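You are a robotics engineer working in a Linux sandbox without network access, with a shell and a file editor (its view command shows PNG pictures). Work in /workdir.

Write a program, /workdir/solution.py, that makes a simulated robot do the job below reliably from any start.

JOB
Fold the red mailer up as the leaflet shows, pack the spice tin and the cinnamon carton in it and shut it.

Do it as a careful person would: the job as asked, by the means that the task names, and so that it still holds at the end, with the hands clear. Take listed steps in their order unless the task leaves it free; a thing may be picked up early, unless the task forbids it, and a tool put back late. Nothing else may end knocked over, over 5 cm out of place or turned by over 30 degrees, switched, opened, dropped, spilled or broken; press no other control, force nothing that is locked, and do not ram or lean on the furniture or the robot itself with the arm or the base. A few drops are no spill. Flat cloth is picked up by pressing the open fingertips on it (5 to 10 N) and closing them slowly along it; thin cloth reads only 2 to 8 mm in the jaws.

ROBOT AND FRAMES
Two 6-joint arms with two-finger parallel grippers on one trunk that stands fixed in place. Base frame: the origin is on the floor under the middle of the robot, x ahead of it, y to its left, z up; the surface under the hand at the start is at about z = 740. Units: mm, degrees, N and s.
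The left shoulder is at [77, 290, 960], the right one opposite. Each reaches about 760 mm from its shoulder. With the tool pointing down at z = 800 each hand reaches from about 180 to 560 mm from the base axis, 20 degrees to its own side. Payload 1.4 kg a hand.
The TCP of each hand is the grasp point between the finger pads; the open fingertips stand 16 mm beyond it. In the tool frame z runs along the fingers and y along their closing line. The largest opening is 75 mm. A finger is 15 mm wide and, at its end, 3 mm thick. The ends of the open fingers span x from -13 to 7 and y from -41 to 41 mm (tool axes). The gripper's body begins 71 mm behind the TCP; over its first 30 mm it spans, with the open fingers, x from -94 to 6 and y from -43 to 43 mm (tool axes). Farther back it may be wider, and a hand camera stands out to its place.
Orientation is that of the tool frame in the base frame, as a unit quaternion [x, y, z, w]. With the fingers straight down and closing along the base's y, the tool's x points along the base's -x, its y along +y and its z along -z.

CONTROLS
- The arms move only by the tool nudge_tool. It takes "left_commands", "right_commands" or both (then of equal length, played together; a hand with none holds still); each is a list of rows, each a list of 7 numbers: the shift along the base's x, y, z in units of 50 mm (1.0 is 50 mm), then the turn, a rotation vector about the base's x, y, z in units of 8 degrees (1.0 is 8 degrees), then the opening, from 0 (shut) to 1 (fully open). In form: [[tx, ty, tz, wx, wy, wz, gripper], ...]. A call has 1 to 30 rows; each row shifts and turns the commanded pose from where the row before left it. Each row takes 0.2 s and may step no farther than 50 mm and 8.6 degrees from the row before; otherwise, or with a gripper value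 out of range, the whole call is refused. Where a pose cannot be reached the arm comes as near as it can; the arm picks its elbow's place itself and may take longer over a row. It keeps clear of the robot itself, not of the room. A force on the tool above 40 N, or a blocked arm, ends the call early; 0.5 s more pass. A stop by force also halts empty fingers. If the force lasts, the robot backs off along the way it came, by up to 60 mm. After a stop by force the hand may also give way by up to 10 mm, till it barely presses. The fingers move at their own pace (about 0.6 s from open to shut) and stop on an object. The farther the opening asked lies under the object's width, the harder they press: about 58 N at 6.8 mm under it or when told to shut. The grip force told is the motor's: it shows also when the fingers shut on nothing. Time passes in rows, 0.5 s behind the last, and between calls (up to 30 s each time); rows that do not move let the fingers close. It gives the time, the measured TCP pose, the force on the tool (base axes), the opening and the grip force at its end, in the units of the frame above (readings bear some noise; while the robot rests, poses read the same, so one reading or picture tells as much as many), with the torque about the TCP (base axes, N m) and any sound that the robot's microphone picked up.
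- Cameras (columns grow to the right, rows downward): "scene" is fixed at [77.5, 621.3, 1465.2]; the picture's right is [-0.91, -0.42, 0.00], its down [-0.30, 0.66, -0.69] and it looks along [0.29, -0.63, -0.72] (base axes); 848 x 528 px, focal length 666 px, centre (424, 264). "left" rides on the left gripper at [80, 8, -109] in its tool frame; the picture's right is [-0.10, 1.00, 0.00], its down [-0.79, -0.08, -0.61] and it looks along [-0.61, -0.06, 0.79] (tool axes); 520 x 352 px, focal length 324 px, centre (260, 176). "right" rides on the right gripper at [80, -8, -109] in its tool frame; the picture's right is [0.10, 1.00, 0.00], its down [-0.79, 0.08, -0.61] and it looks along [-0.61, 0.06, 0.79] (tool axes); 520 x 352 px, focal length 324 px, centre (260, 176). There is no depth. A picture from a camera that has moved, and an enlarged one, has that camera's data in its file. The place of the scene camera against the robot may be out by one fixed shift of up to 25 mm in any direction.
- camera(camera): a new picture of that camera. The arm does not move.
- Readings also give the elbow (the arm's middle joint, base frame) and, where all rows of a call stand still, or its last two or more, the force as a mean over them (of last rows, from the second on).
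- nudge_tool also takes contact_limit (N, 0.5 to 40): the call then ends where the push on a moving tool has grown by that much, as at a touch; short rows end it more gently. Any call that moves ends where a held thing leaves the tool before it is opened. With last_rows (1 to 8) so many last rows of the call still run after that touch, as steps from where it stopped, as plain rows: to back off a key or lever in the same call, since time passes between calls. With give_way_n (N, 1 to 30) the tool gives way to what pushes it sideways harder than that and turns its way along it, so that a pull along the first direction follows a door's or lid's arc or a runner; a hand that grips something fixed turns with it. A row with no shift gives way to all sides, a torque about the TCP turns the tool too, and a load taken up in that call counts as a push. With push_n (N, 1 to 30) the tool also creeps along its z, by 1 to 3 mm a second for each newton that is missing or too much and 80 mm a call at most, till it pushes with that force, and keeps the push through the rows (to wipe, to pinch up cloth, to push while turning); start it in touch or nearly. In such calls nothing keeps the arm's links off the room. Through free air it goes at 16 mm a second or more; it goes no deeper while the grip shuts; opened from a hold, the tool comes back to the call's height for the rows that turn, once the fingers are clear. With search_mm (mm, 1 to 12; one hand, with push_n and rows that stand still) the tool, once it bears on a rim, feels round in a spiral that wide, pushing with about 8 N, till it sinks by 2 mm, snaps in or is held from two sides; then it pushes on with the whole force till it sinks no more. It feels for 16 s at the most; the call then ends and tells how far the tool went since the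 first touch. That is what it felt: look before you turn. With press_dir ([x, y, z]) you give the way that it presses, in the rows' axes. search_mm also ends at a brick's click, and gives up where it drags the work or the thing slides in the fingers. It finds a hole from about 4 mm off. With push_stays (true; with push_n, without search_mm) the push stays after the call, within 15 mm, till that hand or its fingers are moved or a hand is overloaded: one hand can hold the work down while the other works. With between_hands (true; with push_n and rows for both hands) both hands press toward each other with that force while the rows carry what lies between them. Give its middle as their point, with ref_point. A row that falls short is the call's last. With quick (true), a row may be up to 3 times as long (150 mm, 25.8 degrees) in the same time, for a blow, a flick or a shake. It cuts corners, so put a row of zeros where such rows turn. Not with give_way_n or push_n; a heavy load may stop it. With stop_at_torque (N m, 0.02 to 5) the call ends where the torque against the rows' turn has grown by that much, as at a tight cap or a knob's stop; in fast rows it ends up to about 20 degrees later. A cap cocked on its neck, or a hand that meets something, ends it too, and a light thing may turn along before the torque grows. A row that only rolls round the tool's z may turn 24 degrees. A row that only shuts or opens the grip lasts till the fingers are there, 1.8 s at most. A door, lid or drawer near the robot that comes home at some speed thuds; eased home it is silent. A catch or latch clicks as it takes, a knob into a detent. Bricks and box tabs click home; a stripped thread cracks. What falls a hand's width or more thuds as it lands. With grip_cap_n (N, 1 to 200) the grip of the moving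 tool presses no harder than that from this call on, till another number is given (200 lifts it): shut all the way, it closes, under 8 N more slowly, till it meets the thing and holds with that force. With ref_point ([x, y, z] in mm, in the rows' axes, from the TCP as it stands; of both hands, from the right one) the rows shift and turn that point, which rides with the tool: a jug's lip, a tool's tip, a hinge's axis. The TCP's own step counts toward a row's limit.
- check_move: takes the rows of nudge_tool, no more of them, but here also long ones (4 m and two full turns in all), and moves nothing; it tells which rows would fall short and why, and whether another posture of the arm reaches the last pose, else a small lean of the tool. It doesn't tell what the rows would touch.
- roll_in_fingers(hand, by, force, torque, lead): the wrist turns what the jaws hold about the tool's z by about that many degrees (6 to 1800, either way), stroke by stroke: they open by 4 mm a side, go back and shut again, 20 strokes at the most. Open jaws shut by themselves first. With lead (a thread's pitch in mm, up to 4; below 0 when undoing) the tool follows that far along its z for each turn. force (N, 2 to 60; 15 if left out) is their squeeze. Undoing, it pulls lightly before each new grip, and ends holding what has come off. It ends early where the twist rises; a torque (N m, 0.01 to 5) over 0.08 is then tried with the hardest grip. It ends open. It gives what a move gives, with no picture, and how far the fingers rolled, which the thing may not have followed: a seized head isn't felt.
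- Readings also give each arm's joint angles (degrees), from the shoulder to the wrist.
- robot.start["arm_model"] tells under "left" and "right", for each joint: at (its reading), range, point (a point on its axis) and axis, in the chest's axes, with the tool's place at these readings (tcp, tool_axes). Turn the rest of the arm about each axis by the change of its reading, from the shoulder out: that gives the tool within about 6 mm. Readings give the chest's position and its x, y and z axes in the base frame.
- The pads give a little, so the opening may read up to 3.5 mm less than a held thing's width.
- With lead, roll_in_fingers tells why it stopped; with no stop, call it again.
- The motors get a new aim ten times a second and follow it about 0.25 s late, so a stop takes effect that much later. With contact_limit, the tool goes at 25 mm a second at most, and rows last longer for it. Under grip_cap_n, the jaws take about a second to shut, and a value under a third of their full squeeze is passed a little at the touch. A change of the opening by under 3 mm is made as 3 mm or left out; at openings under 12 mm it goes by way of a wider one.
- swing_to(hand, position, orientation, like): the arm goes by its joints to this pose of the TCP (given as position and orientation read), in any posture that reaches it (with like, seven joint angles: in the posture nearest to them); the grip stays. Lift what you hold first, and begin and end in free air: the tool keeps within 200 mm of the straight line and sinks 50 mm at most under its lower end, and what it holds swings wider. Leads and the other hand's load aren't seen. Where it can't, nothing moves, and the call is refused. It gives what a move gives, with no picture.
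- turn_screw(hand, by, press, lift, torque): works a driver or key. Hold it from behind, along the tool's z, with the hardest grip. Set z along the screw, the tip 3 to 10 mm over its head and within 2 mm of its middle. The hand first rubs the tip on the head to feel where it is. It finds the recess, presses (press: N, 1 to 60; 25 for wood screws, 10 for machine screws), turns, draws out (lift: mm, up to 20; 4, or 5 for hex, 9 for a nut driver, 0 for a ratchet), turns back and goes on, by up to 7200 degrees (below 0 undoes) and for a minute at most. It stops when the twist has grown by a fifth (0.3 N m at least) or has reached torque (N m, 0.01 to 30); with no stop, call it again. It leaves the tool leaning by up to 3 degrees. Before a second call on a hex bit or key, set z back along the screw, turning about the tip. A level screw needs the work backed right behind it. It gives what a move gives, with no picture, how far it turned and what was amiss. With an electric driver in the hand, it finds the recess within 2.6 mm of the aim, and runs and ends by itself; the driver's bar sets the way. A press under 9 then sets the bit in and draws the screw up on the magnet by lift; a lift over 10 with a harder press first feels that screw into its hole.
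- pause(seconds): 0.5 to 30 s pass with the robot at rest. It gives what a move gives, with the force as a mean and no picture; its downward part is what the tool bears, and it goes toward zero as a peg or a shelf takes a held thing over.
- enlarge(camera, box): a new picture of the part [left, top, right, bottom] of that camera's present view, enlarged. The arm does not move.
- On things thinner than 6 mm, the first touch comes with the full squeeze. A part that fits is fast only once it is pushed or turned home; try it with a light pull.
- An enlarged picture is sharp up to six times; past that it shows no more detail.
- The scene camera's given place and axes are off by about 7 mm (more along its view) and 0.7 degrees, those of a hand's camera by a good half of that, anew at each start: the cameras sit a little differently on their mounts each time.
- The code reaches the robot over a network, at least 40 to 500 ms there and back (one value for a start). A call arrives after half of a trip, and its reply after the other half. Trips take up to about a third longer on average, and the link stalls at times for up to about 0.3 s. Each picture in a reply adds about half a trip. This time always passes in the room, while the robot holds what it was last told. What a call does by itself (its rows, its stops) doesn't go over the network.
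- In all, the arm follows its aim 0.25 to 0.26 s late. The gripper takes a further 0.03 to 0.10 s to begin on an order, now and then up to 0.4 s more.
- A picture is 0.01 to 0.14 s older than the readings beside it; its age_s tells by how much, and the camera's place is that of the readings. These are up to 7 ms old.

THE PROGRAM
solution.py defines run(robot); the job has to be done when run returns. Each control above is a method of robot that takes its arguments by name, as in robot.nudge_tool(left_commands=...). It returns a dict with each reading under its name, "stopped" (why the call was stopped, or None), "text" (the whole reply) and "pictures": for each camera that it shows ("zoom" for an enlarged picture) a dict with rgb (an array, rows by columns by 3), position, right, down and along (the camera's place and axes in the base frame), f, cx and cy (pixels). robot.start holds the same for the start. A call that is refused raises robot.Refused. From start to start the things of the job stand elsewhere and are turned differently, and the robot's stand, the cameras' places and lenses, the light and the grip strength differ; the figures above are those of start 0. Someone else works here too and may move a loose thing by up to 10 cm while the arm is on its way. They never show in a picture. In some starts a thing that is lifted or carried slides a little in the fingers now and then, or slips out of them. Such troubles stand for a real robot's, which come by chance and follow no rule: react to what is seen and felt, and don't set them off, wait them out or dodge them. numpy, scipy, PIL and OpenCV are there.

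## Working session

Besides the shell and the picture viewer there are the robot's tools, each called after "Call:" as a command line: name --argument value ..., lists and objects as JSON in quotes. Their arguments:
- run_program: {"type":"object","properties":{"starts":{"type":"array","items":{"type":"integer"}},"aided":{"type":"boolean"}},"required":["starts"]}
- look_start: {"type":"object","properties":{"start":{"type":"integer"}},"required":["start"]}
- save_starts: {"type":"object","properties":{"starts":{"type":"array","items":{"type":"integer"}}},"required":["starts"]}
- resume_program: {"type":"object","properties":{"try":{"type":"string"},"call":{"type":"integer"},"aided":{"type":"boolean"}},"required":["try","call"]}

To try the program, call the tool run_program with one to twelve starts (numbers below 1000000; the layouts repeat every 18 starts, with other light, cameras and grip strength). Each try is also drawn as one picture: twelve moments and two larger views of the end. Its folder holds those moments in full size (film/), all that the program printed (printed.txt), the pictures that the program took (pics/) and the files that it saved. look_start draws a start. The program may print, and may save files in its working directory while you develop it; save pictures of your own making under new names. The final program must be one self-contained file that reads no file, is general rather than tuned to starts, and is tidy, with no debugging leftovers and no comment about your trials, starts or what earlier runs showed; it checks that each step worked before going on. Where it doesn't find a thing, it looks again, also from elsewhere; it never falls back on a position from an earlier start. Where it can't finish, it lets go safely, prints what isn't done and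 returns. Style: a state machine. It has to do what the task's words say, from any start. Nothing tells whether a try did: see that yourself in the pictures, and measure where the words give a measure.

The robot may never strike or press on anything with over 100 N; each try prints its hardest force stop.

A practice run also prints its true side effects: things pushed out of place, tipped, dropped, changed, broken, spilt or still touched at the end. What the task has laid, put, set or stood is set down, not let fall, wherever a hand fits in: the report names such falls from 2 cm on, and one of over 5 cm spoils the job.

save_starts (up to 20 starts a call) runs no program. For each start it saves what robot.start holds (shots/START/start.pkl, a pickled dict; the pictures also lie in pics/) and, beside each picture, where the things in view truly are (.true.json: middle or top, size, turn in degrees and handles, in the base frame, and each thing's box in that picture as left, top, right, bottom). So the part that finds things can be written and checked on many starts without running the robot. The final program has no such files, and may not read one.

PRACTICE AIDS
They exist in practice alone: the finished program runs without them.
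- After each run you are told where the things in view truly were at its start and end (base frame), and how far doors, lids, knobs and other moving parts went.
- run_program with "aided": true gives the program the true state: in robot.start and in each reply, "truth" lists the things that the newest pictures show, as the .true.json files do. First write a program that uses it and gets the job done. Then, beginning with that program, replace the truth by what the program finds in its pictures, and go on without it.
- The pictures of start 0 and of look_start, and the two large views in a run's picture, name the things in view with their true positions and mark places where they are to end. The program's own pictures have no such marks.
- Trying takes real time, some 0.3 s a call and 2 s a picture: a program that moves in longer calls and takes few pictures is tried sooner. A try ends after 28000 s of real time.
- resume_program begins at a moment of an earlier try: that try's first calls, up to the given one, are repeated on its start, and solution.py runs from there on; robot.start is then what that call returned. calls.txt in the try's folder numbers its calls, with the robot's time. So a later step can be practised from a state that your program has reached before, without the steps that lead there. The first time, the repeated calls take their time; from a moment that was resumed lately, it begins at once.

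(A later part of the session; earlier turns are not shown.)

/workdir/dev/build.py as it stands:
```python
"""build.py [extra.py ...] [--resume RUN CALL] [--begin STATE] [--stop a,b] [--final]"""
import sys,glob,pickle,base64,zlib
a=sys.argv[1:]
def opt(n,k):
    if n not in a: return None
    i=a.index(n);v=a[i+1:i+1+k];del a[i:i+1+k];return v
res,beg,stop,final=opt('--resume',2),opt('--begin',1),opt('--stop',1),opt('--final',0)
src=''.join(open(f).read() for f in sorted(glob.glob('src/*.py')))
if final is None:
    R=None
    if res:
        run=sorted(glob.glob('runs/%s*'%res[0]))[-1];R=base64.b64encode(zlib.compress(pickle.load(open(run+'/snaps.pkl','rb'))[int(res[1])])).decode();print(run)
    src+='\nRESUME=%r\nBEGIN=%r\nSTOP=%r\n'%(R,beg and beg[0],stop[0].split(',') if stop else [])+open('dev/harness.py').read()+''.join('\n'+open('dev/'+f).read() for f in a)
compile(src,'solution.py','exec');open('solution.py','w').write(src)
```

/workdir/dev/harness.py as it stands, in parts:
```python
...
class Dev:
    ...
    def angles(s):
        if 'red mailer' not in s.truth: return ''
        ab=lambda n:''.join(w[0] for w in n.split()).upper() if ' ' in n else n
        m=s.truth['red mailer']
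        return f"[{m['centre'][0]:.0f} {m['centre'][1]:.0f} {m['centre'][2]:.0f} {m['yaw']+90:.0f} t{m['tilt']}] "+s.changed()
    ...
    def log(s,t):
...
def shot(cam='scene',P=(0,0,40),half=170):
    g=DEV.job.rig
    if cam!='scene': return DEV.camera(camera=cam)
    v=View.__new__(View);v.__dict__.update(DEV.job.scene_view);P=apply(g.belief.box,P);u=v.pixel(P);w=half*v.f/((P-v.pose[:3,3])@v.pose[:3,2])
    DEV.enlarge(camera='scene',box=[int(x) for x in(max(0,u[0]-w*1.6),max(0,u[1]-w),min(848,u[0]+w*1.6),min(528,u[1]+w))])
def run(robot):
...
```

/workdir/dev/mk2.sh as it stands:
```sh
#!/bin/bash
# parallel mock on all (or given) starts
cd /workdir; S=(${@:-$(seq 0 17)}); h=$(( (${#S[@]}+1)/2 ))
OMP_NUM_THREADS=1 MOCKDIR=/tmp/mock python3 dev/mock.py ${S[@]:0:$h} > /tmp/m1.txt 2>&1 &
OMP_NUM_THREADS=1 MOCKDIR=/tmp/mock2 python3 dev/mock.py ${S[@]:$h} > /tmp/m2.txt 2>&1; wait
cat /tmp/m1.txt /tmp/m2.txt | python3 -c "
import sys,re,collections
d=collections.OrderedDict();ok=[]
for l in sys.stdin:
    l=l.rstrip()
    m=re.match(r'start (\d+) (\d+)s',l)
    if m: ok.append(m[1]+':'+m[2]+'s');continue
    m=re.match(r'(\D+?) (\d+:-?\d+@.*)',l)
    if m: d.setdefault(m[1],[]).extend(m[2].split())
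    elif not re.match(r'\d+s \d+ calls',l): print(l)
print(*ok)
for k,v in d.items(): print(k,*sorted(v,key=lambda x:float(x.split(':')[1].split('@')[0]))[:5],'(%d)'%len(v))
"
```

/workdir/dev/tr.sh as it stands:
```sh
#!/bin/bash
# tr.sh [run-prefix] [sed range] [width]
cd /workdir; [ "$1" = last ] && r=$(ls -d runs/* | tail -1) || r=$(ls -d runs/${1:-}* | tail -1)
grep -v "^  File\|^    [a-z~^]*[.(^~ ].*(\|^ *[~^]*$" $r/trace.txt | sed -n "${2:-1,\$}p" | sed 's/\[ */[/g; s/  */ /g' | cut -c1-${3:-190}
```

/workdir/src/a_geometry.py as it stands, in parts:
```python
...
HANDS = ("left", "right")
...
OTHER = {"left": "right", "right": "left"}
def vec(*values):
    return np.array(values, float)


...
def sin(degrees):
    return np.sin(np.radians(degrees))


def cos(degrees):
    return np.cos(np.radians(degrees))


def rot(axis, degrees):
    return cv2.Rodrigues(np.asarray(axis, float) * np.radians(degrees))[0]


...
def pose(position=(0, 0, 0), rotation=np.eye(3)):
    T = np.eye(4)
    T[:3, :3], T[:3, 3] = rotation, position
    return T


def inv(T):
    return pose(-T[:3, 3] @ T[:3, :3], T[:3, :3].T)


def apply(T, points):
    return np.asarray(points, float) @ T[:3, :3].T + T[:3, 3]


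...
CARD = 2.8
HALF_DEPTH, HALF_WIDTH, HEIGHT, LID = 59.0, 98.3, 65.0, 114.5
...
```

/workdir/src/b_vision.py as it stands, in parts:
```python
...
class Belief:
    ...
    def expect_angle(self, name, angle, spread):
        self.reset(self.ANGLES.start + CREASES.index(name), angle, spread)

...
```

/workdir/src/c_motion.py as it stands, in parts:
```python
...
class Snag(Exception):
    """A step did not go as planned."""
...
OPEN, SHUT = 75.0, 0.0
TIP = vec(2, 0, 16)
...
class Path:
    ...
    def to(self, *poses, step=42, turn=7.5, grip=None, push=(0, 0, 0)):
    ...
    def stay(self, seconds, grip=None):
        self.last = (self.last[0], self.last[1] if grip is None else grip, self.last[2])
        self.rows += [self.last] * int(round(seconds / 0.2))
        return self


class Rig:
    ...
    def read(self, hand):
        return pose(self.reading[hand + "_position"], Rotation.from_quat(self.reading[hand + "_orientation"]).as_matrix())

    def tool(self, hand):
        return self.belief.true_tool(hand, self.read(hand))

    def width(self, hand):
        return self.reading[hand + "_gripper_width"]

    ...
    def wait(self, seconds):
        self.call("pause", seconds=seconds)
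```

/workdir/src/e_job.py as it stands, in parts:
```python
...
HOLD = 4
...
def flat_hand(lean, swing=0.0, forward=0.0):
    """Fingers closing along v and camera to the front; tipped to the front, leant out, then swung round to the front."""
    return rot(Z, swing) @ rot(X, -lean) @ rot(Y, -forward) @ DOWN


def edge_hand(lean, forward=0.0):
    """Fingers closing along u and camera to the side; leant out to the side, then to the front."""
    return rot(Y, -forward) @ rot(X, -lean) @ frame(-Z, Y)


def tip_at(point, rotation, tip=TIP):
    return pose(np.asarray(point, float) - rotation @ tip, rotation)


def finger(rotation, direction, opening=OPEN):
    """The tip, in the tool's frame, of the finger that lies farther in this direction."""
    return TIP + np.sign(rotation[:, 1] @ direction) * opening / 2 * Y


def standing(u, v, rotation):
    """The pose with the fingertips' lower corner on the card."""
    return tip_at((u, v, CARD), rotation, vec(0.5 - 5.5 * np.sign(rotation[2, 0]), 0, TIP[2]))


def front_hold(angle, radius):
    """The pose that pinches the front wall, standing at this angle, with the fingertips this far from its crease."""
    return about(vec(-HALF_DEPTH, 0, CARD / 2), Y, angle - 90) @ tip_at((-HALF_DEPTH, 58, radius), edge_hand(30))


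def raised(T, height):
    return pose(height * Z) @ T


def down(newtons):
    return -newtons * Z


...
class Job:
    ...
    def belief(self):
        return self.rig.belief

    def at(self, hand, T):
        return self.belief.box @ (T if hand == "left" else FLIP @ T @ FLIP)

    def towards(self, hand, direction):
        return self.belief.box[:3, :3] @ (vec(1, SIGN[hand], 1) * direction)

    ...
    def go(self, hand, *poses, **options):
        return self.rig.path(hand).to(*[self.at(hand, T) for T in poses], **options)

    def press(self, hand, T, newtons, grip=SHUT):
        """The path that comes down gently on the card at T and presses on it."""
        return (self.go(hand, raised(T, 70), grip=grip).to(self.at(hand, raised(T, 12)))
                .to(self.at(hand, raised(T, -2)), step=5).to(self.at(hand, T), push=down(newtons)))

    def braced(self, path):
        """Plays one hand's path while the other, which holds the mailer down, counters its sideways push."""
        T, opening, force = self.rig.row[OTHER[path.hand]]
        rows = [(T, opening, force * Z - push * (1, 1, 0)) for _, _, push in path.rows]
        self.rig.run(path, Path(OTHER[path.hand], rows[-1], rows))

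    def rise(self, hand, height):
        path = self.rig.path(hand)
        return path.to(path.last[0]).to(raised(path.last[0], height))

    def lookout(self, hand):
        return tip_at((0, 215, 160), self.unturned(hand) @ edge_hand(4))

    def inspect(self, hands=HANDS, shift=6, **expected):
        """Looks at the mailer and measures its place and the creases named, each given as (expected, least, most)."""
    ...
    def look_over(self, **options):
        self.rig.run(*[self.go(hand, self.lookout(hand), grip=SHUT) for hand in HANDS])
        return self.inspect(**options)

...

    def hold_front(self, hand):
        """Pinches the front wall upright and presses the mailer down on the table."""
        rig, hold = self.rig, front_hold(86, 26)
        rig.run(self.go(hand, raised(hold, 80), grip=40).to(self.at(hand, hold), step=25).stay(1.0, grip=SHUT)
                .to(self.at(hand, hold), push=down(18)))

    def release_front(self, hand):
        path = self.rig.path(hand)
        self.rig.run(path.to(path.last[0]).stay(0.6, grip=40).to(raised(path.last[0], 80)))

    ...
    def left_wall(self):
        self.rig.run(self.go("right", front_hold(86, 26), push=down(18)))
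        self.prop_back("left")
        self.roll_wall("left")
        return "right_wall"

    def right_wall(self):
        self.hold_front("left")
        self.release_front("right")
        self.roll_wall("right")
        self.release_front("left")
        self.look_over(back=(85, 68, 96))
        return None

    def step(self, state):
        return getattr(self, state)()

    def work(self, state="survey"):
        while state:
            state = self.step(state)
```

```bash
cd /workdir; python3 - <<'E'
s=open('src/e_job.py').read()
s=s.replace('''def tip_at(point''','''def overhand(lean):
    """Like edge_hand, but with the camera on the inner side, where the fingers have their straight edge."""
    return edge_hand(lean) @ rot(Z, 180)


def tip_at(point''',1)
s=s.replace('''        self.rig.run(self.go("right", front_hold(86, 26), push=down(18)))
        self.prop_back''','''        self.prop_back''')
s=s.replace('''        self.look_over(back=(85, 68, 96))
        return None
''','''        self.look_over(back=(85, 68, 96))
        return "fold_tuck"

    def turning_over(self):
        return tip_at((10, 225, 165), flat_hand(25))

    def fold_tuck(self):
        """One hand pinches the upright lid while a fingertip of the other bends the tuck flap over."""
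        rig, hand, holder = self.rig, "right", "left"
        hold = tip_at((HALF_DEPTH, 58, 132), overhand(60))
        outside = hold @ pose(-105 * Z)

        def behind(angle, v=15, gap=4):
            crease = vec(HALF_DEPTH, v, HEIGHT + LID + CARD / 2)
            return tip_at(crease + 43 * vec(-sin(angle), 0, cos(angle)) + gap * vec(cos(angle), 0, sin(angle)),
                          edge_hand(55, np.interp(angle, (30, 150), (-5, 15))))

        rig.run(self.go(holder, self.turning_over(), outside, grip=50), self.go(hand, behind(0, 150, 30), grip=SHUT))
        rig.run(self.go(holder, hold, step=25).stay(1.0, grip=SHUT))
        path = self.go(hand, behind(0, 15, 30))
        for angle in (0, 20, 45, 70, 95, 120, 145, 165):
            path.to(self.at(hand, behind(angle)), step=10, push=self.towards(hand, -min(angle / 2, 9) * vec(cos(angle), 0, sin(angle))))
            if angle in (20, 70, 120, 165):
                self.braced(path)
                path = rig.path(hand)
        rig.wait(HOLD)
        self.braced(self.go(hand, *[behind(a, gap=6) for a in (140, 115, 90)], behind(80, gap=25), behind(80, 170, 25), step=20))
        rig.run(rig.path(holder).stay(0.6, grip=50).to(*[self.at(holder, T) for T in (outside, self.turning_over())]))
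        self.look_over(tuck=(85, 0, 120), lid=(0, -20, 20))
        return "right_wing"

    def fold_wing(self, hand):
        """One finger carries the wing round to the lid's front while the other stays behind the lid."""
        rig, holder = self.rig, OTHER[hand]

        def jaws(u, v, opening):
            rotation = overhand(55)
            return tip_at((u, v, 112), rotation, finger(rotation, -X, opening))

        self.hold_front(holder)
        start = jaws(HALF_DEPTH + 30, 129, 0)
        path = self.go(hand, self.turning_over(), start @ pose(-70 * Z), start, grip=SHUT)
        for angle in (0, 25, 50, 75, 100, 125, 145, 160):
            u, v = vec(HALF_DEPTH, 87) + 42 * vec(-sin(angle), cos(angle)) + 4 * vec(cos(angle), sin(angle))
            opening = max(HALF_DEPTH + 8 - u, 0) if angle < 160 else 14
            path.to(self.at(hand, jaws(min(u, HALF_DEPTH + 8) if angle < 160 else 48, v, opening)), step=10, grip=opening,
                    push=self.towards(hand, -4 * sin(min(angle * 2, 90)) * (angle < 140) * vec(cos(angle), sin(angle), 0)))
            if angle in (25, 75, 125, 160):
                rig.run(path, grip_cap_n=25)
                path = rig.path(hand)
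        rig.wait(HOLD)
        free = jaws(HALF_DEPTH + 6 - OPEN, 50, OPEN)
        rig.run(self.go(hand, free, grip=OPEN, step=9).to(*[self.at(hand, T) for T in (free @ pose(-120 * Z), self.turning_over())]), grip_cap_n=200)
        self.release_front(holder)
        self.belief.expect_angle(hand + " wing", 92, 3)
        self.look_over(tuck=(self.belief.angles["tuck"], 60, 120), lid=(0, -20, 20))

    def right_wing(self):
        self.fold_wing("right")
        return "left_wing"

    def left_wing(self):
        self.fold_wing("left")
        return "shut_lid"

    def shut_lid(self):
        """The jaws straddle the fold between lid and tuck flap, and squeeze the flap inward as they bring the lid down."""
        rig, hand = self.rig, "left"
        hinge, corner = vec(HALF_DEPTH, 25, HEIGHT + CARD / 2), vec(6, 0, TIP[2])

        def along(angle):
            return vec(-sin(angle), 0, cos(angle))

        def straddle(lid, tuck, gap=0):
            forward = np.clip(lid + tuck / 2 - 90, -15, 37)
            crease = hinge + LID * along(lid)
            tip = crease + 32 * along(lid + tuck) + CARD / 2 * along(lid + tuck - 90)
            opening = ((crease - tip) @ along(lid - 90) + CARD / 2 + gap) / cos(lid - forward)
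            rotation = edge_hand(40, forward)
            return tip_at(tip, rotation, corner - TIP + finger(rotation, -X, opening)), opening

        def pressing(lid, radius):
            rotation = edge_hand(40, -8)
            return tip_at(hinge + radius * along(lid) + CARD / 2 * along(lid - 90), rotation, corner - TIP + finger(rotation, X))

        lid, tuck = self.belief.angles["lid"], self.belief.angles["tuck"]
        start, opening = straddle(lid, tuck, 8)
        rig.run(self.go(hand, raised(self.lookout(hand), 70), raised(start, 40), grip=opening).to(self.at(hand, raised(start, 8)), step=12))
        for lid, tuck, gap, newtons in ((lid, tuck + 5, 8, 8), (lid + 10, 96, 6, 10), (22, 98, 4, 9), (35, 102, 0, 7), (47, 118, 0, 7), (57, 122, 0, 6), (67, 118, 0, 6)):
            T, opening = straddle(lid, tuck, gap)
            rig.run(self.go(hand, T, step=6, turn=4, grip=opening, push=down(newtons)), grip_cap_n=14)
        rig.run(self.go(hand, pressing(71, 84), grip=OPEN, push=down(7)))
        rig.run(self.go(hand, pressing(80, 84), pressing(90, 84), step=6, push=down(12)).stay(1.0))
        rig.run(self.rise(hand, 50))
        rig.run(self.press(hand, raised(standing(-45, 20, edge_hand(30)), HEIGHT), 20).stay(1.0), grip_cap_n=200)
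        rig.run(self.rise(hand, 50))
        self.look_over(lid=(88, 20, 92), tuck=(92, 80, 100))
        return None
''')
open('src/e_job.py','w').write(s)
E
cat > dev/x7.py <<'E'
ABORT=False
E
python3 dev/build.py x7.py --resume 047_start0 131 --begin fold_tuck; python3 dev/build.py x7.py; dev/mk2.sh 0 2 | grep -v "raise_\|crease\|stand\|prise\|lean\|centre\|ears"; python3 dev/build.py x7.py --resume 047_start0 131 --begin fold_tuck
```

```text
runs/047_start0
0:439s 2:442s
left_wall/prop_back left lid 0:9@95 2:11@95 (2)
right_wall/hold_front hands 0:23@111 2:24@111 (2)
right_wall/release_front hands 0:23@112 2:24@112 (2)
fold_tuck left lid 0:0@133 2:0@133 (2)
fold_tuck right lid 0:0@133 2:0@133 (2)
right_wing/fold_wing right lid 0:0@150 2:0@150 (2)
left_wing/fold_wing left lid 0:0@159 2:0@159 (2)
shut_lid left lid 0:0@172 2:0@170 (2)
runs/047_start0
```

Call:
resume_program --try "047_start0" --call 131 --aided true

```text
start 0: the program ran to its end; ended at 471 s after 48 calls; force stops 1, the hardest at 40 N; side effects: parcel flap is still touched; picture: runs/048_start0/film.png
truly, at the start (base frame, mm): red mailer middle [329.0, -13.0, 741.0], turned -80.0 degrees; spice tin middle [394.0, 370.0, 750.0], turned -121.0 degrees; red mailer inside top [333.0, -12.0, 743.0], turned -80.0 degrees; cinnamon carton middle [460.0, -387.0, 750.0], turned -71.0 degrees; red mailer left outer wall middle [307.0, 116.0, 741.0], turned to -0.0 degrees (shut 90.0, open 0.0); red mailer left wall top middle [301.0, 152.0, 741.0], turned to 0.0 degrees (shut 90.0, open 0.0); red mailer left inner wall middle [295.0, 186.0, 741.0], turned to 0.0 degrees (shut 90.0, open 0.0); red mailer left back ear middle [398.0, 122.0, 741.0], turned to 0.0 degrees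 (shut 90.0, open 0.0); red mailer left front ear middle [220.0, 92.0, 741.0], turned to -0.0 degrees (shut 90.0, open 0.0); red mailer right outer wall middle [351.0, -142.0, 741.0], turned to -0.0 degrees (shut 90.0, open 0.0); red mailer right front ear middle [260.0, -148.0, 741.0], turned to -0.0 degrees (shut 90.0, open 0.0); red mailer right wall top middle [357.0, -177.0, 741.0], turned to 0.0 degrees (shut 90.0, open 0.0); red mailer right inner wall middle [363.0, -212.0, 741.0], turned to 0.0 degrees (shut 90.0, open 0.0); red mailer front wall middle [239.0, -28.0, 741.0], turned to 0.0 degrees (shut 90.0, open 0.0); red mailer back wall middle [420.0, 2.0, 741.0], turned to -0.0 degrees (shut 90.0, open 0.0); red mailer right back ear middle [438.0, -117.0, 741.0], turned to 0.0 degrees (shut 90.0, open 0.0)
truly, at the end (base frame, mm): red mailer middle [401.0, -30.0, 742.0], turned -89.0 degrees; spice tin middle [394.0, 370.0, 750.0], turned -121.0 degrees; red mailer tuck flap middle [342.0, -30.0, 832.0], turned to -88.7 degrees (shut 90.0, open 0.0); red mailer front wall middle [341.0, -30.0, 775.0], turned to 89.1 degrees (shut 90.0, open 0.0); red mailer lid middle [401.0, -29.0, 805.0], turned to 91.0 degrees (shut 90.0, open 0.0); red mailer left wall top middle [400.0, 66.0, 807.0], turned to 82.9 degrees (shut 90.0, open 0.0); red mailer left lid wing middle [401.0, 55.0, 780.0], turned to 96.1 degrees (shut 90.0, open 0.0); red mailer left outer wall middle [400.0, 69.0, 774.0], turned to 89.6 degrees (shut 90.0, open 0.0); red mailer back wall middle [459.0, -29.0, 775.0], turned to 91.1 degrees (shut 90.0, open 0.0); red mailer right wall top middle [402.0, -124.0, 809.0], turned to 82.2 degrees (shut 90.0, open 0.0); red mailer right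 lid wing middle [402.0, -114.0, 782.0], turned to 94.9 degrees (shut 90.0, open 0.0); red mailer right inner wall middle [402.0, -121.0, 777.0], turned to 97.1 degrees (shut 90.0, open 0.0); red mailer right outer wall middle [402.0, -128.0, 776.0], turned to 89.6 degrees (shut 90.0, open 0.0); leaflet middle [731.0, 0.0, 873.0], turned -90.0 degrees
truly, parts that move: red mailer left outer wall turns from 90 (shut) to 0 (open) degrees: -0 at the start, -0 to 90.5 on the way, 89.6 at the end; red mailer left wall top turns from 90 (shut) to 0 (open) degrees: 0 at the start, 0 to 98.7 on the way, 82.9 at the end; red mailer left inner wall turns from 90 (shut) to 0 (open) degrees: 0 at the start, 0 to 108.7 on the way, 96.4 at the end; red mailer left back ear turns from 90 (shut) to 0 (open) degrees: 0 at the start, 0 to 92.7 on the way, 89.5 at the end; red mailer left front ear turns from 90 (shut) to 0 (open) degrees: -0 at the start, -0 to 94.3 on the way, 89.5 at the end; red mailer right outer wall turns from 90 (shut) to 0 (open) degrees: -0 at the start, -0 to 90.4 on the way, 89.6 at the end; red mailer right front ear turns from 90 (shut) to 0 (open) degrees: -0 at the start, -0 to 91 on the way, 89.5 at the end; red mailer right wall top turns from 90 (shut) to 0 (open) degrees: 0 at the start, 0 to 82.2 on the way, 82.2 at the end
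<run_path>.Snag: a move ended early: stopped in row 14 (left hand): the force on the tool passed its limit at 40 N (the readings are from after the stop); the c in ['step', 'shut_lid', 'run']
```

```bash
cd /workdir; dev/tr.sh last '1,$' 230
```

```text
--- fold_tuck @131
132 346.2 fold_tuck l:[57 149 183] lag[2 0 1] F[5 3 -2] w50 r:[89 -150 222] lag[0 0 2] F[-5 1 -1] w0 [390 12 741 1 t0] BW=89 carton[460 -387 750 -71 0] FW=89 LBE=90 LFE=90 LIW=97 LLW=3 LOW=90 LWT=83 RBE=90 RFE=90 RIW=98 ROW=90 RWT
133 349.8 fold_tuck l:[56 59 133] lag[3 -1 -1] F[-1 1 1] w2 [386 5 741 1 t0] 
134 352.6 fold_tuck l:[60 61 133] lag[-1 -3 -1] F[-3 3 -2] w2 r:[47 -15 216] lag[1 0 6] F[9 0 4] w0 [390 6 742 0 t0] lid=3 TF=14
135 354.1 fold_tuck l:[58 60 133] lag[1 -2 -1] F[-1 3 1] w2 r:[39 -15 201] lag[-19 0 -2] F[6 1 6] w0 [391 6 742 0 t0] TF=29
136 355.7 fold_tuck l:[55 57 133] lag[4 1 -1] F[1 2 3] w2 r:[53 -19 182] lag[-33 4 -19] F[2 -2 10] w0 [390 5 742 0 t0] BW=91 TF=45
137 357.2 fold_tuck l:[61 59 133] lag[-2 -1 -1] F[7 2 1] w2 r:[76 -24 178] lag[-32 9 -38] F[-9 -5 13] w0 [393 4 744 4 t3] LLW=1 lid=1 TF=59
138 361.9 pause [394 4 744 4 t3] 
139 365.7 fold_tuck l:[53 56 133] lag[6 2 -1] F[-3 -1 2] w2 r:[21 -172 212] lag[0 2 1] F[-3 1 -1] w0 [382 0 742 0 t1] TF=32
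140 370.8 fold_tuck l:[9 223 164] lag[1 2 1] F[6 1 0] w50 [382 0 741 1 t0] LLW=3
141 374.2 look_over l:[-2 215 159] lag[2 0 1] F[-1 1 -1] w0 r:[0 -215 157] lag[0 0 3] F[-4 -2 0] w0 [382 0 741 1 t0] 
142 0.0 camera left 
143 0.0 camera right 
 fit 0.90/88 [384.2 -6.7 0.5] f=90 b=89 l=3 t=84 lfe=90 lbe=90 lw=3 lo=90 lt=90 li=90 rfe=90 rbe=90 ro=90 rt=90 ri=90
 fit 1.00/105 [383.9 -6.6 0.7] f=90 b=89 l=3 t=84 lfe=90 lbe=90 lw=3 lo=90 lt=90 li=90 rfe=90 rbe=90 ro=90 rt=90 ri=90
--- right_wing @143
144 380.4 hold_front l:[-63 59 24] lag[3 -1 2] F[0 1 23] w2 [381 0 745 1 t4] 
145 387.2 fold_wing r:[73 -129 110] lag[0 0 2] F[5 -2 -2] w4 [381 0 745 1 t4] 
146 388.4 fold_wing r:[55 -126 108] lag[1 0 4] F[5 -3 0] w22 [381 0 746 1 t4] RLW=11
147 389.9 fold_wing r:[43 -99 110] lag[1 -3 2] F[4 -4 -3] w48 [380 -1 746 0 t5] FW=90 RLW=76
148 392.0 fold_wing r:[47 -65 111] lag[-2 -2 1] F[1 -2 -2] w44 [382 1 744 1 t3] FW=89 lid=-2 RLW=132
149 393.4 fold_wing r:[55 -51 110] lag[0 2 2] F[1 -1 0] w24 [382 1 743 2 t2] BW=89 lid=-4 RLW=157
150 398.1 pause [382 1 743 2 t2] lid=-2 RLW=165
151 402.9 fold_wing r:[12 -226 163] lag[-2 1 2] F[6 -1 1] w75 [382 0 744 2 t3] RLW=95
152 406.0 release_front l:[-62 57 107] lag[1 1 -2] F[1 1 -3] w40 [380 0 741 2 t0] TF=26
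153 409.4 look_over l:[-2 213 162] lag[2 2 -2] F[-3 0 -1] w0 r:[2 -215 157] lag[-2 0 3] F[2 1 0] w0 [380 0 741 2 t0] 
154 0.0 camera left 
155 0.0 camera right 
 fit 0.91/107 [383.8 -5.3 1.8] f=90 b=89 t=80 lfe=90 lbe=90 lw=3 lo=90 lt=90 li=90 rfe=90 rbe=90 rw=92 ro=90 rt=90 ri=90
 fit 1.00/119 [382.6 -5.4 1.6] f=90 b=89 t=72 lfe=90 lbe=90 lw=3 lo=90 lt=90 li=90 rfe=90 rbe=90 rw=92 ro=90 rt=90 ri=90
--- left_wing @155
156 415.6 hold_front r:[-62 -61 21] lag[1 3 5] F[-3 -2 19] w2 [379 0 744 2 t3] lid=0
157 422.5 fold_wing l:[70 128 110] lag[3 1 2] F[3 1 -1] w4 [379 1 744 2 t3] 
158 424.1 fold_wing l:[49 123 109] lag[7 4 3] F[3 3 -1] w22 [379 1 745 2 t3] FW=90 LLW=27
159 425.7 fold_wing l:[37 98 113] lag[6 3 -1] F[3 3 -2] w48 [379 1 745 2 t4] LLW=81
160 427.7 fold_wing l:[45 66 115] lag[-1 0 -3] F[-3 2 0] w44 [379 1 744 1 t2] LLW=130 lid=-2
161 429.1 fold_wing l:[52 50 112] lag[3 -1 0] F[-5 2 3] w23 [380 0 743 1 t1] FW=88 LLW=155
162 433.8 pause [380 0 743 1 t1] LLW=167
163 438.6 fold_wing l:[9 225 165] lag[1 0 0] F[4 1 0] w75 [380 1 744 1 t2] LLW=96
164 441.7 release_front r:[-58 -57 106] lag[-2 -1 0] F[-1 0 -3] w40 [378 0 741 1 t0] lid=-1
165 445.1 look_over l:[-2 213 159] lag[2 2 1] F[4 -2 1] w0 r:[1 -214 159] lag[-1 -1 1] F[-3 1 -1] w0 [378 0 741 1 t0] 
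166 0.0 camera left 
167 0.0 camera right 
 fit 0.93/114 [380. -7.3 1. ] f=90 b=89 t=64 lfe=90 lbe=90 lw=92 lo=90 lt=90 li=90 rfe=90 rbe=90 rw=92 ro=90 rt=90 ri=90
 fit 1.00/113 [380.5 -7. 1.1] f=91 b=89 t=60 lfe=90 lbe=90 lw=92 lo=90 lt=90 li=90 rfe=90 rbe=90 rw=92 ro=90 rt=90 ri=90
--- shut_lid @167
168 449.0 shut_lid l:[50 22 204] lag[2 0 0] F[7 -2 3] w38 [378 0 742 1 t1] TF=31
169 450.2 shut_lid l:[51 22 196] lag[0 0 -2] F[0 1 8] w39 [379 0 746 1 t4] TF=43
170 452.1 shut_lid l:[45 24 184] lag[-14 -2 -15] F[2 5 15] w43 [378 0 742 1 t1] TF=33
171 453.9 shut_lid l:[43 23 183] lag[-32 -1 -29] F[2 5 17] w46 [378 0 743 1 t1] 
172 455.8 shut_lid l:[31 11 177] lag[-39 10 -38] F[2 4 14] w44 [378 -13 742 1 t0] lid=2
173 457.7 shut_lid l:[14 8 159] lag[-32 14 -37] F[1 1 13] w35 [379 -17 741 -2 t0] BW=91 FW=89 lid=14 TF=28
174 459.2 shut_lid l:[-18 9 127] lag[-8 13 -20] F[-1 -1 7] w33 [390 -23 741 -4 t0] lid=46 TF=15
175 460.8 shut_lid l:[-36 21 88] lag[4 1 3] F[1 -1 5] w34 [394 -12 741 -3 t0] lid=71 TF=-11
176 462.7 shut_lid l:[-52 28 94] lag[-5 -6 8] F[-4 3 3] w75 [395 -9 741 -3 t0] lid=76 TF=-17
177 465.7 shut_lid l:[-57 27 74] lag[-5 -5 2] F[1 3 16] w75 [395 -9 741 -3 t0] lid=89 TF=-28
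178 467.5 shut_lid l:[-61 20 125] lag[-1 1 0] F[0 0 -2] w75 [384 -12 742 1 t0] lid=59 TF=-3
179 470.9 shut_lid l:[-36 4 82] lag[0 0 0] F[-1 -1 2] w2 <stopped:stopped in row 14 (left hand): the force on the tool passed its limit at 40> <stops so far:1, the hardest at 40 N> <stopped in row 14 (left hand):the force on the t
Traceback (most recent call last):
<run_path>.Snag: a move ended early: stopped in row 14 (left hand): the force on the tool passed its limit at 40 N (the readings are from after the stop); the commanded pose is now the measured one
--- end @179
```

View /workdir/runs/048_start0/film.png

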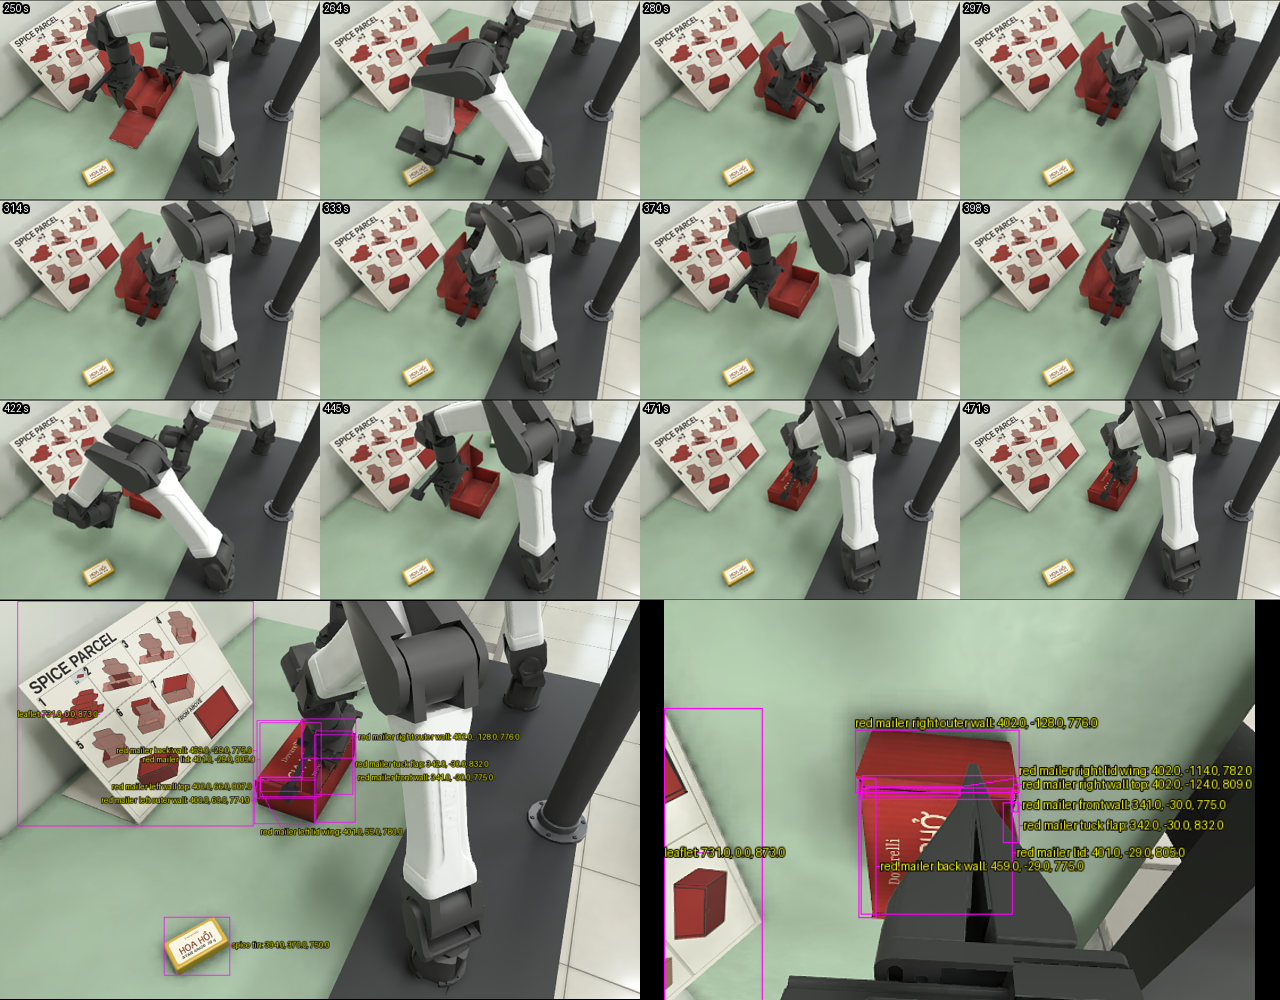

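```bash
cd /workdir; python3 - <<'E'
s=open('src/e_job.py').read()
a=s.index("        def behind(angle, v=15, gap=4):");b=s.index("    def fold_wing")
s=s[:a]+'''        crease = vec(HALF_DEPTH, 15, HEIGHT + LID + CARD / 2)

        def behind(angle, gap=4, out=0):
            return tip_at(crease + 46 * upright_by(angle) + gap * upright_by(angle - 90) + out * Y,
                          edge_hand(55, np.interp(angle, (0, 120), (5, 22))))

        rig.run(self.go(holder, self.turning_over(), outside, grip=50), self.go(hand, behind(0, 35, 140), grip=SHUT))
        rig.run(self.go(holder, hold, step=25).stay(1.0, grip=SHUT))
        rig.run(self.go(hand, behind(0, 35), behind(0, 10), step=20))
        angle = 0
        for _ in range(16):
            goal, given = min(angle + 22, 168), rig.tool(holder) @ inv(self.at(holder, hold))
            self.braced(rig.path(hand).to(given @ self.at(hand, behind(goal)), step=8, push=self.towards(hand, 8.5 * upright_by(goal + 80))))
            given = rig.tool(holder) @ inv(self.at(holder, hold))
            u, _, z = apply(inv(given @ self.belief.box) @ rig.tool(hand), TIP) - crease
            angle = (np.degrees(np.arctan2(-u, z)) + 90) % 360 - 85
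            DEV.log(f"angle {angle:.0f} r {np.hypot(u, z):.0f}")
            if not 25 < np.hypot(u, z) < 64:
                raise Snag("the fingertip slid off the tuck flap")
            if angle > 152:
                break
        rig.wait(HOLD)
        self.braced(self.go(hand, *[behind(a, 8) for a in (140, 115, 90)], behind(80, 28), behind(80, 28, 155), step=20))
        rig.run(rig.path(holder).stay(0.6, grip=50).to(*[self.at(holder, T) for T in (outside, self.turning_over())]))
        self.look_at_lid(tuck=(85, 0, 120), lid=(0, -20, 20))
        return "right_wing"

'''+s[b:]
s=s.replace('''def raised(T, height):''','''def upright_by(angle):
    """The direction that is tipped by this angle from straight up toward the front."""
    return vec(-sin(angle), 0, cos(angle))


def raised(T, height):''')
s=s.replace('''    def turning_over(self):''','''    def look_at_lid(self, **expected):
        self.rig.run(*[self.go(hand, tip_at((10, 215, 215), edge_hand(14)), grip=SHUT) for hand in HANDS])
        self.inspect(shift=12, **expected)

    def turning_over(self):''')
s=s.replace('''self.look_over(tuck=(self.belief.angles["tuck"], 60, 120), lid=(0, -20, 20))''','''self.look_at_lid(tuck=(self.belief.angles["tuck"], 0, 120), lid=(0, -20, 20))''')
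s=s.replace('''    def hold_front(self, hand):''','''    def hold_front(self, hand, angle=86):''').replace("rig, hold = self.rig, front_hold(86, 26)","rig, hold = self.rig, front_hold(angle, 26)")
s=s.replace("        self.hold_front(holder)\n","        self.hold_front(holder, 90)\n")
s=s.replace('''        def along(angle):
            return vec(-sin(angle), 0, cos(angle))

''','').replace("along(","upright_by(")
s=s.replace('''        rig.run(self.go(hand, pressing(71, 84)''','''        shot("right")
        rig.run(self.go(hand, pressing(71, 84)''')
s=s.replace('''        rig.run(self.rise(hand, 50))
        rig.run(self.press(hand, raised(standing(-45, 20, edge_hand(30)), HEIGHT), 20).stay(1.0), grip_cap_n=200)
        rig.run(self.rise(hand, 50))
''','''        rig.run(self.go(hand, pressing(90, 84), push=down(22)).stay(1.0))
        rig.run(self.rise(hand, 70), grip_cap_n=200)
        rig.wait(5)
''')
open('src/e_job.py','w').write(s)
E
python3 dev/build.py x7.py --resume 047_start0 131 --begin fold_tuck
```

```text
runs/047_start0
```

Call:
resume_program --try "047_start0" --call 131 --aided true

```text
start 0: the program ran to its end; ended at 359 s after 7 calls; force stops 0; side effects: parcel lid is still touched; parcel left dust is still touched; picture: runs/049_start0/film.png
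truly, at the start (base frame, mm): red mailer middle [329.0, -13.0, 741.0], turned -80.0 degrees; spice tin middle [394.0, 370.0, 750.0], turned -121.0 degrees; red mailer inside top [333.0, -12.0, 743.0], turned -80.0 degrees; cinnamon carton middle [460.0, -387.0, 750.0], turned -71.0 degrees; red mailer left outer wall middle [307.0, 116.0, 741.0], turned to -0.0 degrees (shut 90.0, open 0.0); red mailer left wall top middle [301.0, 152.0, 741.0], turned to 0.0 degrees (shut 90.0, open 0.0); red mailer left inner wall middle [295.0, 186.0, 741.0], turned to 0.0 degrees (shut 90.0, open 0.0); red mailer left back ear middle [398.0, 122.0, 741.0], turned to 0.0 degrees (shut 90.0, open 0.0); red mailer left front ear middle [220.0, 92.0, 741.0], turned to -0.0 degrees (shut 90.0, open 0.0); red mailer right outer wall middle [351.0, -142.0, 741.0], turned to -0.0 degrees (shut 90.0, open 0.0); red mailer right front ear middle [260.0, -148.0, 741.0], turned to -0.0 degrees (shut 90.0, open 0.0); red mailer right wall top middle [357.0, -177.0, 741.0], turned to 0.0 degrees (shut 90.0, open 0.0); red mailer right inner wall middle [363.0, -212.0, 741.0], turned to 0.0 degrees (shut 90.0, open 0.0); red mailer front wall middle [239.0, -28.0, 741.0], turned to 0.0 degrees (shut 90.0, open 0.0); red mailer back wall middle [420.0, 2.0, 741.0], turned to -0.0 degrees (shut 90.0, open 0.0); red mailer right back ear middle [438.0, -117.0, 741.0], turned to 0.0 degrees (shut 90.0, open 0.0)
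truly, at the end (base frame, mm): red mailer middle [394.0, 3.0, 742.0], turned -88.0 degrees; spice tin middle [394.0, 370.0, 750.0], turned -121.0 degrees; red mailer inside top [398.0, 3.0, 743.0], turned -88.0 degrees; cinnamon carton middle [460.0, -387.0, 750.0], turned -71.0 degrees; red mailer left lid wing middle [447.0, 116.0, 864.0], turned to 2.3 degrees (shut 90.0, open 0.0); red mailer lid middle [452.0, 5.0, 864.0], turned to 1.0 degrees (shut 90.0, open 0.0); red mailer tuck flap middle [431.0, 4.0, 942.0], turned to 43.2 degrees (shut 90.0, open 0.0); red mailer left wall top middle [391.0, 98.0, 807.0], turned to 82.7 degrees (shut 90.0, open 0.0); red mailer right lid wing middle [455.0, -106.0, 865.0], turned to 0.9 degrees (shut 90.0, open 0.0); red mailer left back ear middle [424.0, 99.0, 773.0], turned to 89.5 degrees (shut 90.0, open 0.0); red mailer right inner wall middle [397.0, -88.0, 776.0], turned to 97.8 degrees (shut 90.0, open 0.0); red mailer left inner wall middle [391.0, 94.0, 775.0], turned to 96.6 degrees (shut 90.0, open 0.0); red mailer front wall middle [335.0, 1.0, 774.0], turned to 89.3 degrees (shut 90.0, open 0.0); red mailer left outer wall middle [391.0, 102.0, 774.0], turned to 89.6 degrees (shut 90.0, open 0.0); red mailer back wall middle [453.0, 5.0, 774.0], turned to 90.0 degrees (shut 90.0, open 0.0); red mailer left front ear middle [358.0, 97.0, 773.0], turned to 89.5 degrees (shut 90.0, open 0.0)
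truly, parts that move: red mailer left outer wall turns from 90 (shut) to 0 (open) degrees: -0 at the start, -0 to 89.6 on the way, 89.6 at the end; red mailer left wall top turns from 90 (shut) to 0 (open) degrees: 0 at the start, 0 to 82.7 on the way, 82.7 at the end; red mailer left inner wall turns from 90 (shut) to 0 (open) degrees: 0 at the start, 0 to 96.6 on the way, 96.6 at the end; red mailer left back ear turns from 90 (shut) to 0 (open) degrees: 0 at the start, 0 to 89.5 on the way, 89.5 at the end; red mailer left front ear turns from 90 (shut) to 0 (open) degrees: -0 at the start, -0 to 89.5 on the way, 89.5 at the end; red mailer right outer wall turns from 90 (shut) to 0 (open) degrees: -0 at the start, -0 to 89.6 on the way, 89.6 at the end; red mailer right front ear turns from 90 (shut) to 0 (open) degrees: -0 at the start, -0 to -0 on the way, -0 at the end; red mailer right wall top turns from 90 (shut) to 0 (open) degrees: 0 at the start, 0 to 81.5 on the way, 81.5 at the end
<run_path>.Snag: the fingertip slid off the tuck flap in ['step', 'fold_tuck']
```

```bash
cd /workdir; dev/tr.sh last '1,$' 200
```

```text
--- fold_tuck @131
132 346.2 fold_tuck l:[58 149 182] lag[1 -1 3] F[5 1 -1] w50 r:[93 -154 225] lag[1 -1 2] F[-4 0 -1] w0 [390 12 741 1 t0] BW=89 carton[460 -387 750 -71 0] FW=89 LBE=90 LFE=90 LIW=97 LLW=3 LOW=90 LWT=83
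133 349.8 fold_tuck l:[56 58 133] lag[3 0 -1] F[0 1 2] w2 [386 4 742 1 t0] LLW=1
134 352.5 fold_tuck r:[71 -17 224] lag[-2 2 3] F[8 2 2] w0 [386 4 742 2 t0] 
135 354.1 fold_tuck l:[63 60 134] lag[-4 -2 -2] F[-7 1 0] w2 r:[42 -14 221] lag[1 0 7] F[9 -1 2] w0 [395 5 742 0 t0] LLW=3 lid=4 TF=22
angle 28 r 42
136 355.4 fold_tuck l:[62 60 134] lag[-3 -2 -2] F[-4 1 -1] w2 r:[32 -12 211] lag[-6 -1 3] F[6 -1 5] w0 [395 5 742 0 t0] TF=38
angle 45 r 40
137 356.7 fold_tuck l:[63 60 134] lag[-4 -2 -2] F[-1 0 0] w2 r:[11 -11 188] lag[6 -2 14] F[4 1 4] w0 [394 5 743 1 t1] TF=84
angle 86 r 50
138 358.5 fold_tuck l:[61 57 133] lag[-2 1 -1] F[3 0 1] w2 r:[1 -31 127] lag[15 17 43] F[0 0 1] w0 [394 3 742 2 t0] lid=1 TF=43
angle 137 r 82
Traceback (most recent call last):
<run_path>.Snag: the fingertip slid off the tuck flap
--- end @138
```

```bash
cd /workdir; python3 - <<'E'
s=open('src/e_job.py').read()
a=s.index("        crease = vec(HALF_DEPTH, 15, HEIGHT");b=s.index("        rig.run(rig.path(holder).stay(0.6, grip=50)")
s=s[:a]+'''        crease = vec(HALF_DEPTH, 25, HEIGHT + LID + CARD / 2)

        def jaws(tip, opening, forward=0):
            rotation = edge_hand(55, forward)
            return tip_at(tip, rotation, finger(rotation, -X, opening))

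        def given():
            return rig.tool(holder) @ inv(self.at(holder, hold))

        rig.run(self.go(holder, self.turning_over(), outside, grip=50), self.go(hand, jaws(crease + (35, 130, 46), 0), grip=SHUT))
        rig.run(self.go(holder, hold, step=25).stay(1.0, grip=SHUT))
        rig.run(self.go(hand, jaws(crease + (35, 0, 46), 0), jaws(crease + (12, 0, 46), 0, 5), step=20))
        angle, newtons = 0, 5
        for _ in range(18):
            goal = angle + 20
            tip = crease + np.interp(goal, (20, 70), (45, 37)) * upright_by(goal) + 3 * upright_by(goal - 90)
            opening = max(HALF_DEPTH + 8 - tip[0], 0)
            T = self.at(hand, jaws(tip, opening, np.interp(goal, (20, 70), (5, -12))))
            self.braced(rig.path(hand).to(given() @ T, step=8, grip=opening, push=self.towards(hand, newtons * upright_by(goal + 90))))
            u, _, z = apply(inv(given() @ self.belief.box) @ rig.tool(hand), finger(T[:3, :3], -X, rig.width(hand))) - crease
            angle, before = (np.degrees(np.arctan2(-u, z)) + 90) % 360 - 86, angle
            newtons = np.clip(newtons + (14 - (angle - before)) / 8, 3, 11)
            DEV.log(f"angle {angle:.0f} r {np.hypot(u, z):.0f} N {newtons:.1f}")
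            if not 20 < np.hypot(u, z) < 62:
                raise Snag("the fingertip slid off the tuck flap")
            if angle > 125:
                break
        pinch = crease + (-12, 0, -36)
        rig.run(rig.path(hand).to(given() @ self.at(hand, jaws(pinch, 16)), step=5, turn=4, grip=16), rig.path(holder).to(self.at(holder, hold)), grip_cap_n=25)
        rig.wait(HOLD)
        free = jaws(pinch + (18 - OPEN, 0, 6), OPEN)
        rig.run(self.go(hand, free, grip=OPEN, step=15).to(self.at(hand, free @ pose(-130 * Z))), grip_cap_n=200)
'''+s[b:]
open('src/e_job.py','w').write(s)
E
python3 dev/build.py x7.py --resume 047_start0 131 --begin fold_tuck
```

```text
runs/047_start0
```

Call:
resume_program --try "047_start0" --call 131 --aided true

```text
start 0: the program ran to its end; ended at 490 s after 61 calls; force stops 0; side effects: parcel lid is still touched; parcel flap is still touched; picture: runs/050_start0/film.png
truly, at the start (base frame, mm): red mailer middle [329.0, -13.0, 741.0], turned -80.0 degrees; spice tin middle [394.0, 370.0, 750.0], turned -121.0 degrees; red mailer inside top [333.0, -12.0, 743.0], turned -80.0 degrees; cinnamon carton middle [460.0, -387.0, 750.0], turned -71.0 degrees; red mailer left outer wall middle [307.0, 116.0, 741.0], turned to -0.0 degrees (shut 90.0, open 0.0); red mailer left wall top middle [301.0, 152.0, 741.0], turned to 0.0 degrees (shut 90.0, open 0.0); red mailer left inner wall middle [295.0, 186.0, 741.0], turned to 0.0 degrees (shut 90.0, open 0.0); red mailer left back ear middle [398.0, 122.0, 741.0], turned to 0.0 degrees (shut 90.0, open 0.0); red mailer left front ear middle [220.0, 92.0, 741.0], turned to -0.0 degrees (shut 90.0, open 0.0); red mailer right outer wall middle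 [351.0, -142.0, 741.0], turned to -0.0 degrees (shut 90.0, open 0.0); red mailer right front ear middle [260.0, -148.0, 741.0], turned to -0.0 degrees (shut 90.0, open 0.0); red mailer right wall top middle [357.0, -177.0, 741.0], turned to 0.0 degrees (shut 90.0, open 0.0); red mailer right inner wall middle [363.0, -212.0, 741.0], turned to 0.0 degrees (shut 90.0, open 0.0); red mailer front wall middle [239.0, -28.0, 741.0], turned to 0.0 degrees (shut 90.0, open 0.0); red mailer back wall middle [420.0, 2.0, 741.0], turned to -0.0 degrees (shut 90.0, open 0.0); red mailer right back ear middle [438.0, -117.0, 741.0], turned to 0.0 degrees (shut 90.0, open 0.0)
truly, at the end (base frame, mm): red mailer middle [295.0, 258.0, 831.0], turned -91.0 degrees; spice tin middle [394.0, 370.0, 750.0], turned -121.0 degrees; cinnamon carton middle [460.0, -387.0, 750.0], turned -71.0 degrees; red mailer tuck flap middle [384.0, 189.0, 921.0], turned to 120.9 degrees (shut 90.0, open 0.0); red mailer lid middle [397.0, 217.0, 883.0], turned to 27.5 degrees (shut 90.0, open 0.0); red mailer left lid wing middle [375.0, 282.0, 939.0], turned to 93.7 degrees (shut 90.0, open 0.0); red mailer left wall top middle [339.0, 304.0, 927.0], turned to 82.8 degrees (shut 90.0, open 0.0); red mailer right lid wing middle [373.0, 145.0, 837.0], turned to 94.1 degrees (shut 90.0, open 0.0); red mailer front wall middle [272.0, 220.0, 881.0], turned to 89.8 degrees (shut 90.0, open 0.0); red mailer left outer wall middle [318.0, 322.0, 909.0], turned to 89.6 degrees (shut 90.0, open 0.0); red mailer right wall top middle [337.0, 151.0, 813.0], turned to 82.1 degrees (shut 90.0, open 0.0); red mailer right inner wall middle [317.0, 169.0, 797.0], turned to 97.2 degrees (shut 90.0, open 0.0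); red mailer right outer wall middle [316.0, 164.0, 792.0], turned to 89.6 degrees (shut 90.0, open 0.0); red mailer right front ear middle [290.0, 154.0, 810.0], turned to 89.5 degrees (shut 90.0, open 0.0); leaflet middle [731.0, 0.0, 873.0], turned -90.0 degrees
truly, parts that move: red mailer left outer wall turns from 90 (shut) to 0 (open) degrees: -0 at the start, -0 to 89.6 on the way, 89.6 at the end; red mailer left wall top turns from 90 (shut) to 0 (open) degrees: 0 at the start, 0 to 82.8 on the way, 82.8 at the end; red mailer left inner wall turns from 90 (shut) to 0 (open) degrees: 0 at the start, 0 to 96.6 on the way, 96.5 at the end; red mailer left back ear turns from 90 (shut) to 0 (open) degrees: 0 at the start, 0 to 89.5 on the way, 89.5 at the end; red mailer left front ear turns from 90 (shut) to 0 (open) degrees: -0 at the start, -0 to -0 on the way, -0 at the end; red mailer right outer wall turns from 90 (shut) to 0 (open) degrees: -0 at the start, -0 to 89.6 on the way, 89.6 at the end; red mailer right front ear turns from 90 (shut) to 0 (open) degrees: -0 at the start, -0 to 89.5 on the way, 89.5 at the end; red mailer right wall top turns from 90 (shut) to 0 (open) degrees: 0 at the start, 0 to 82.1 on the way, 82.1 at the end
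```

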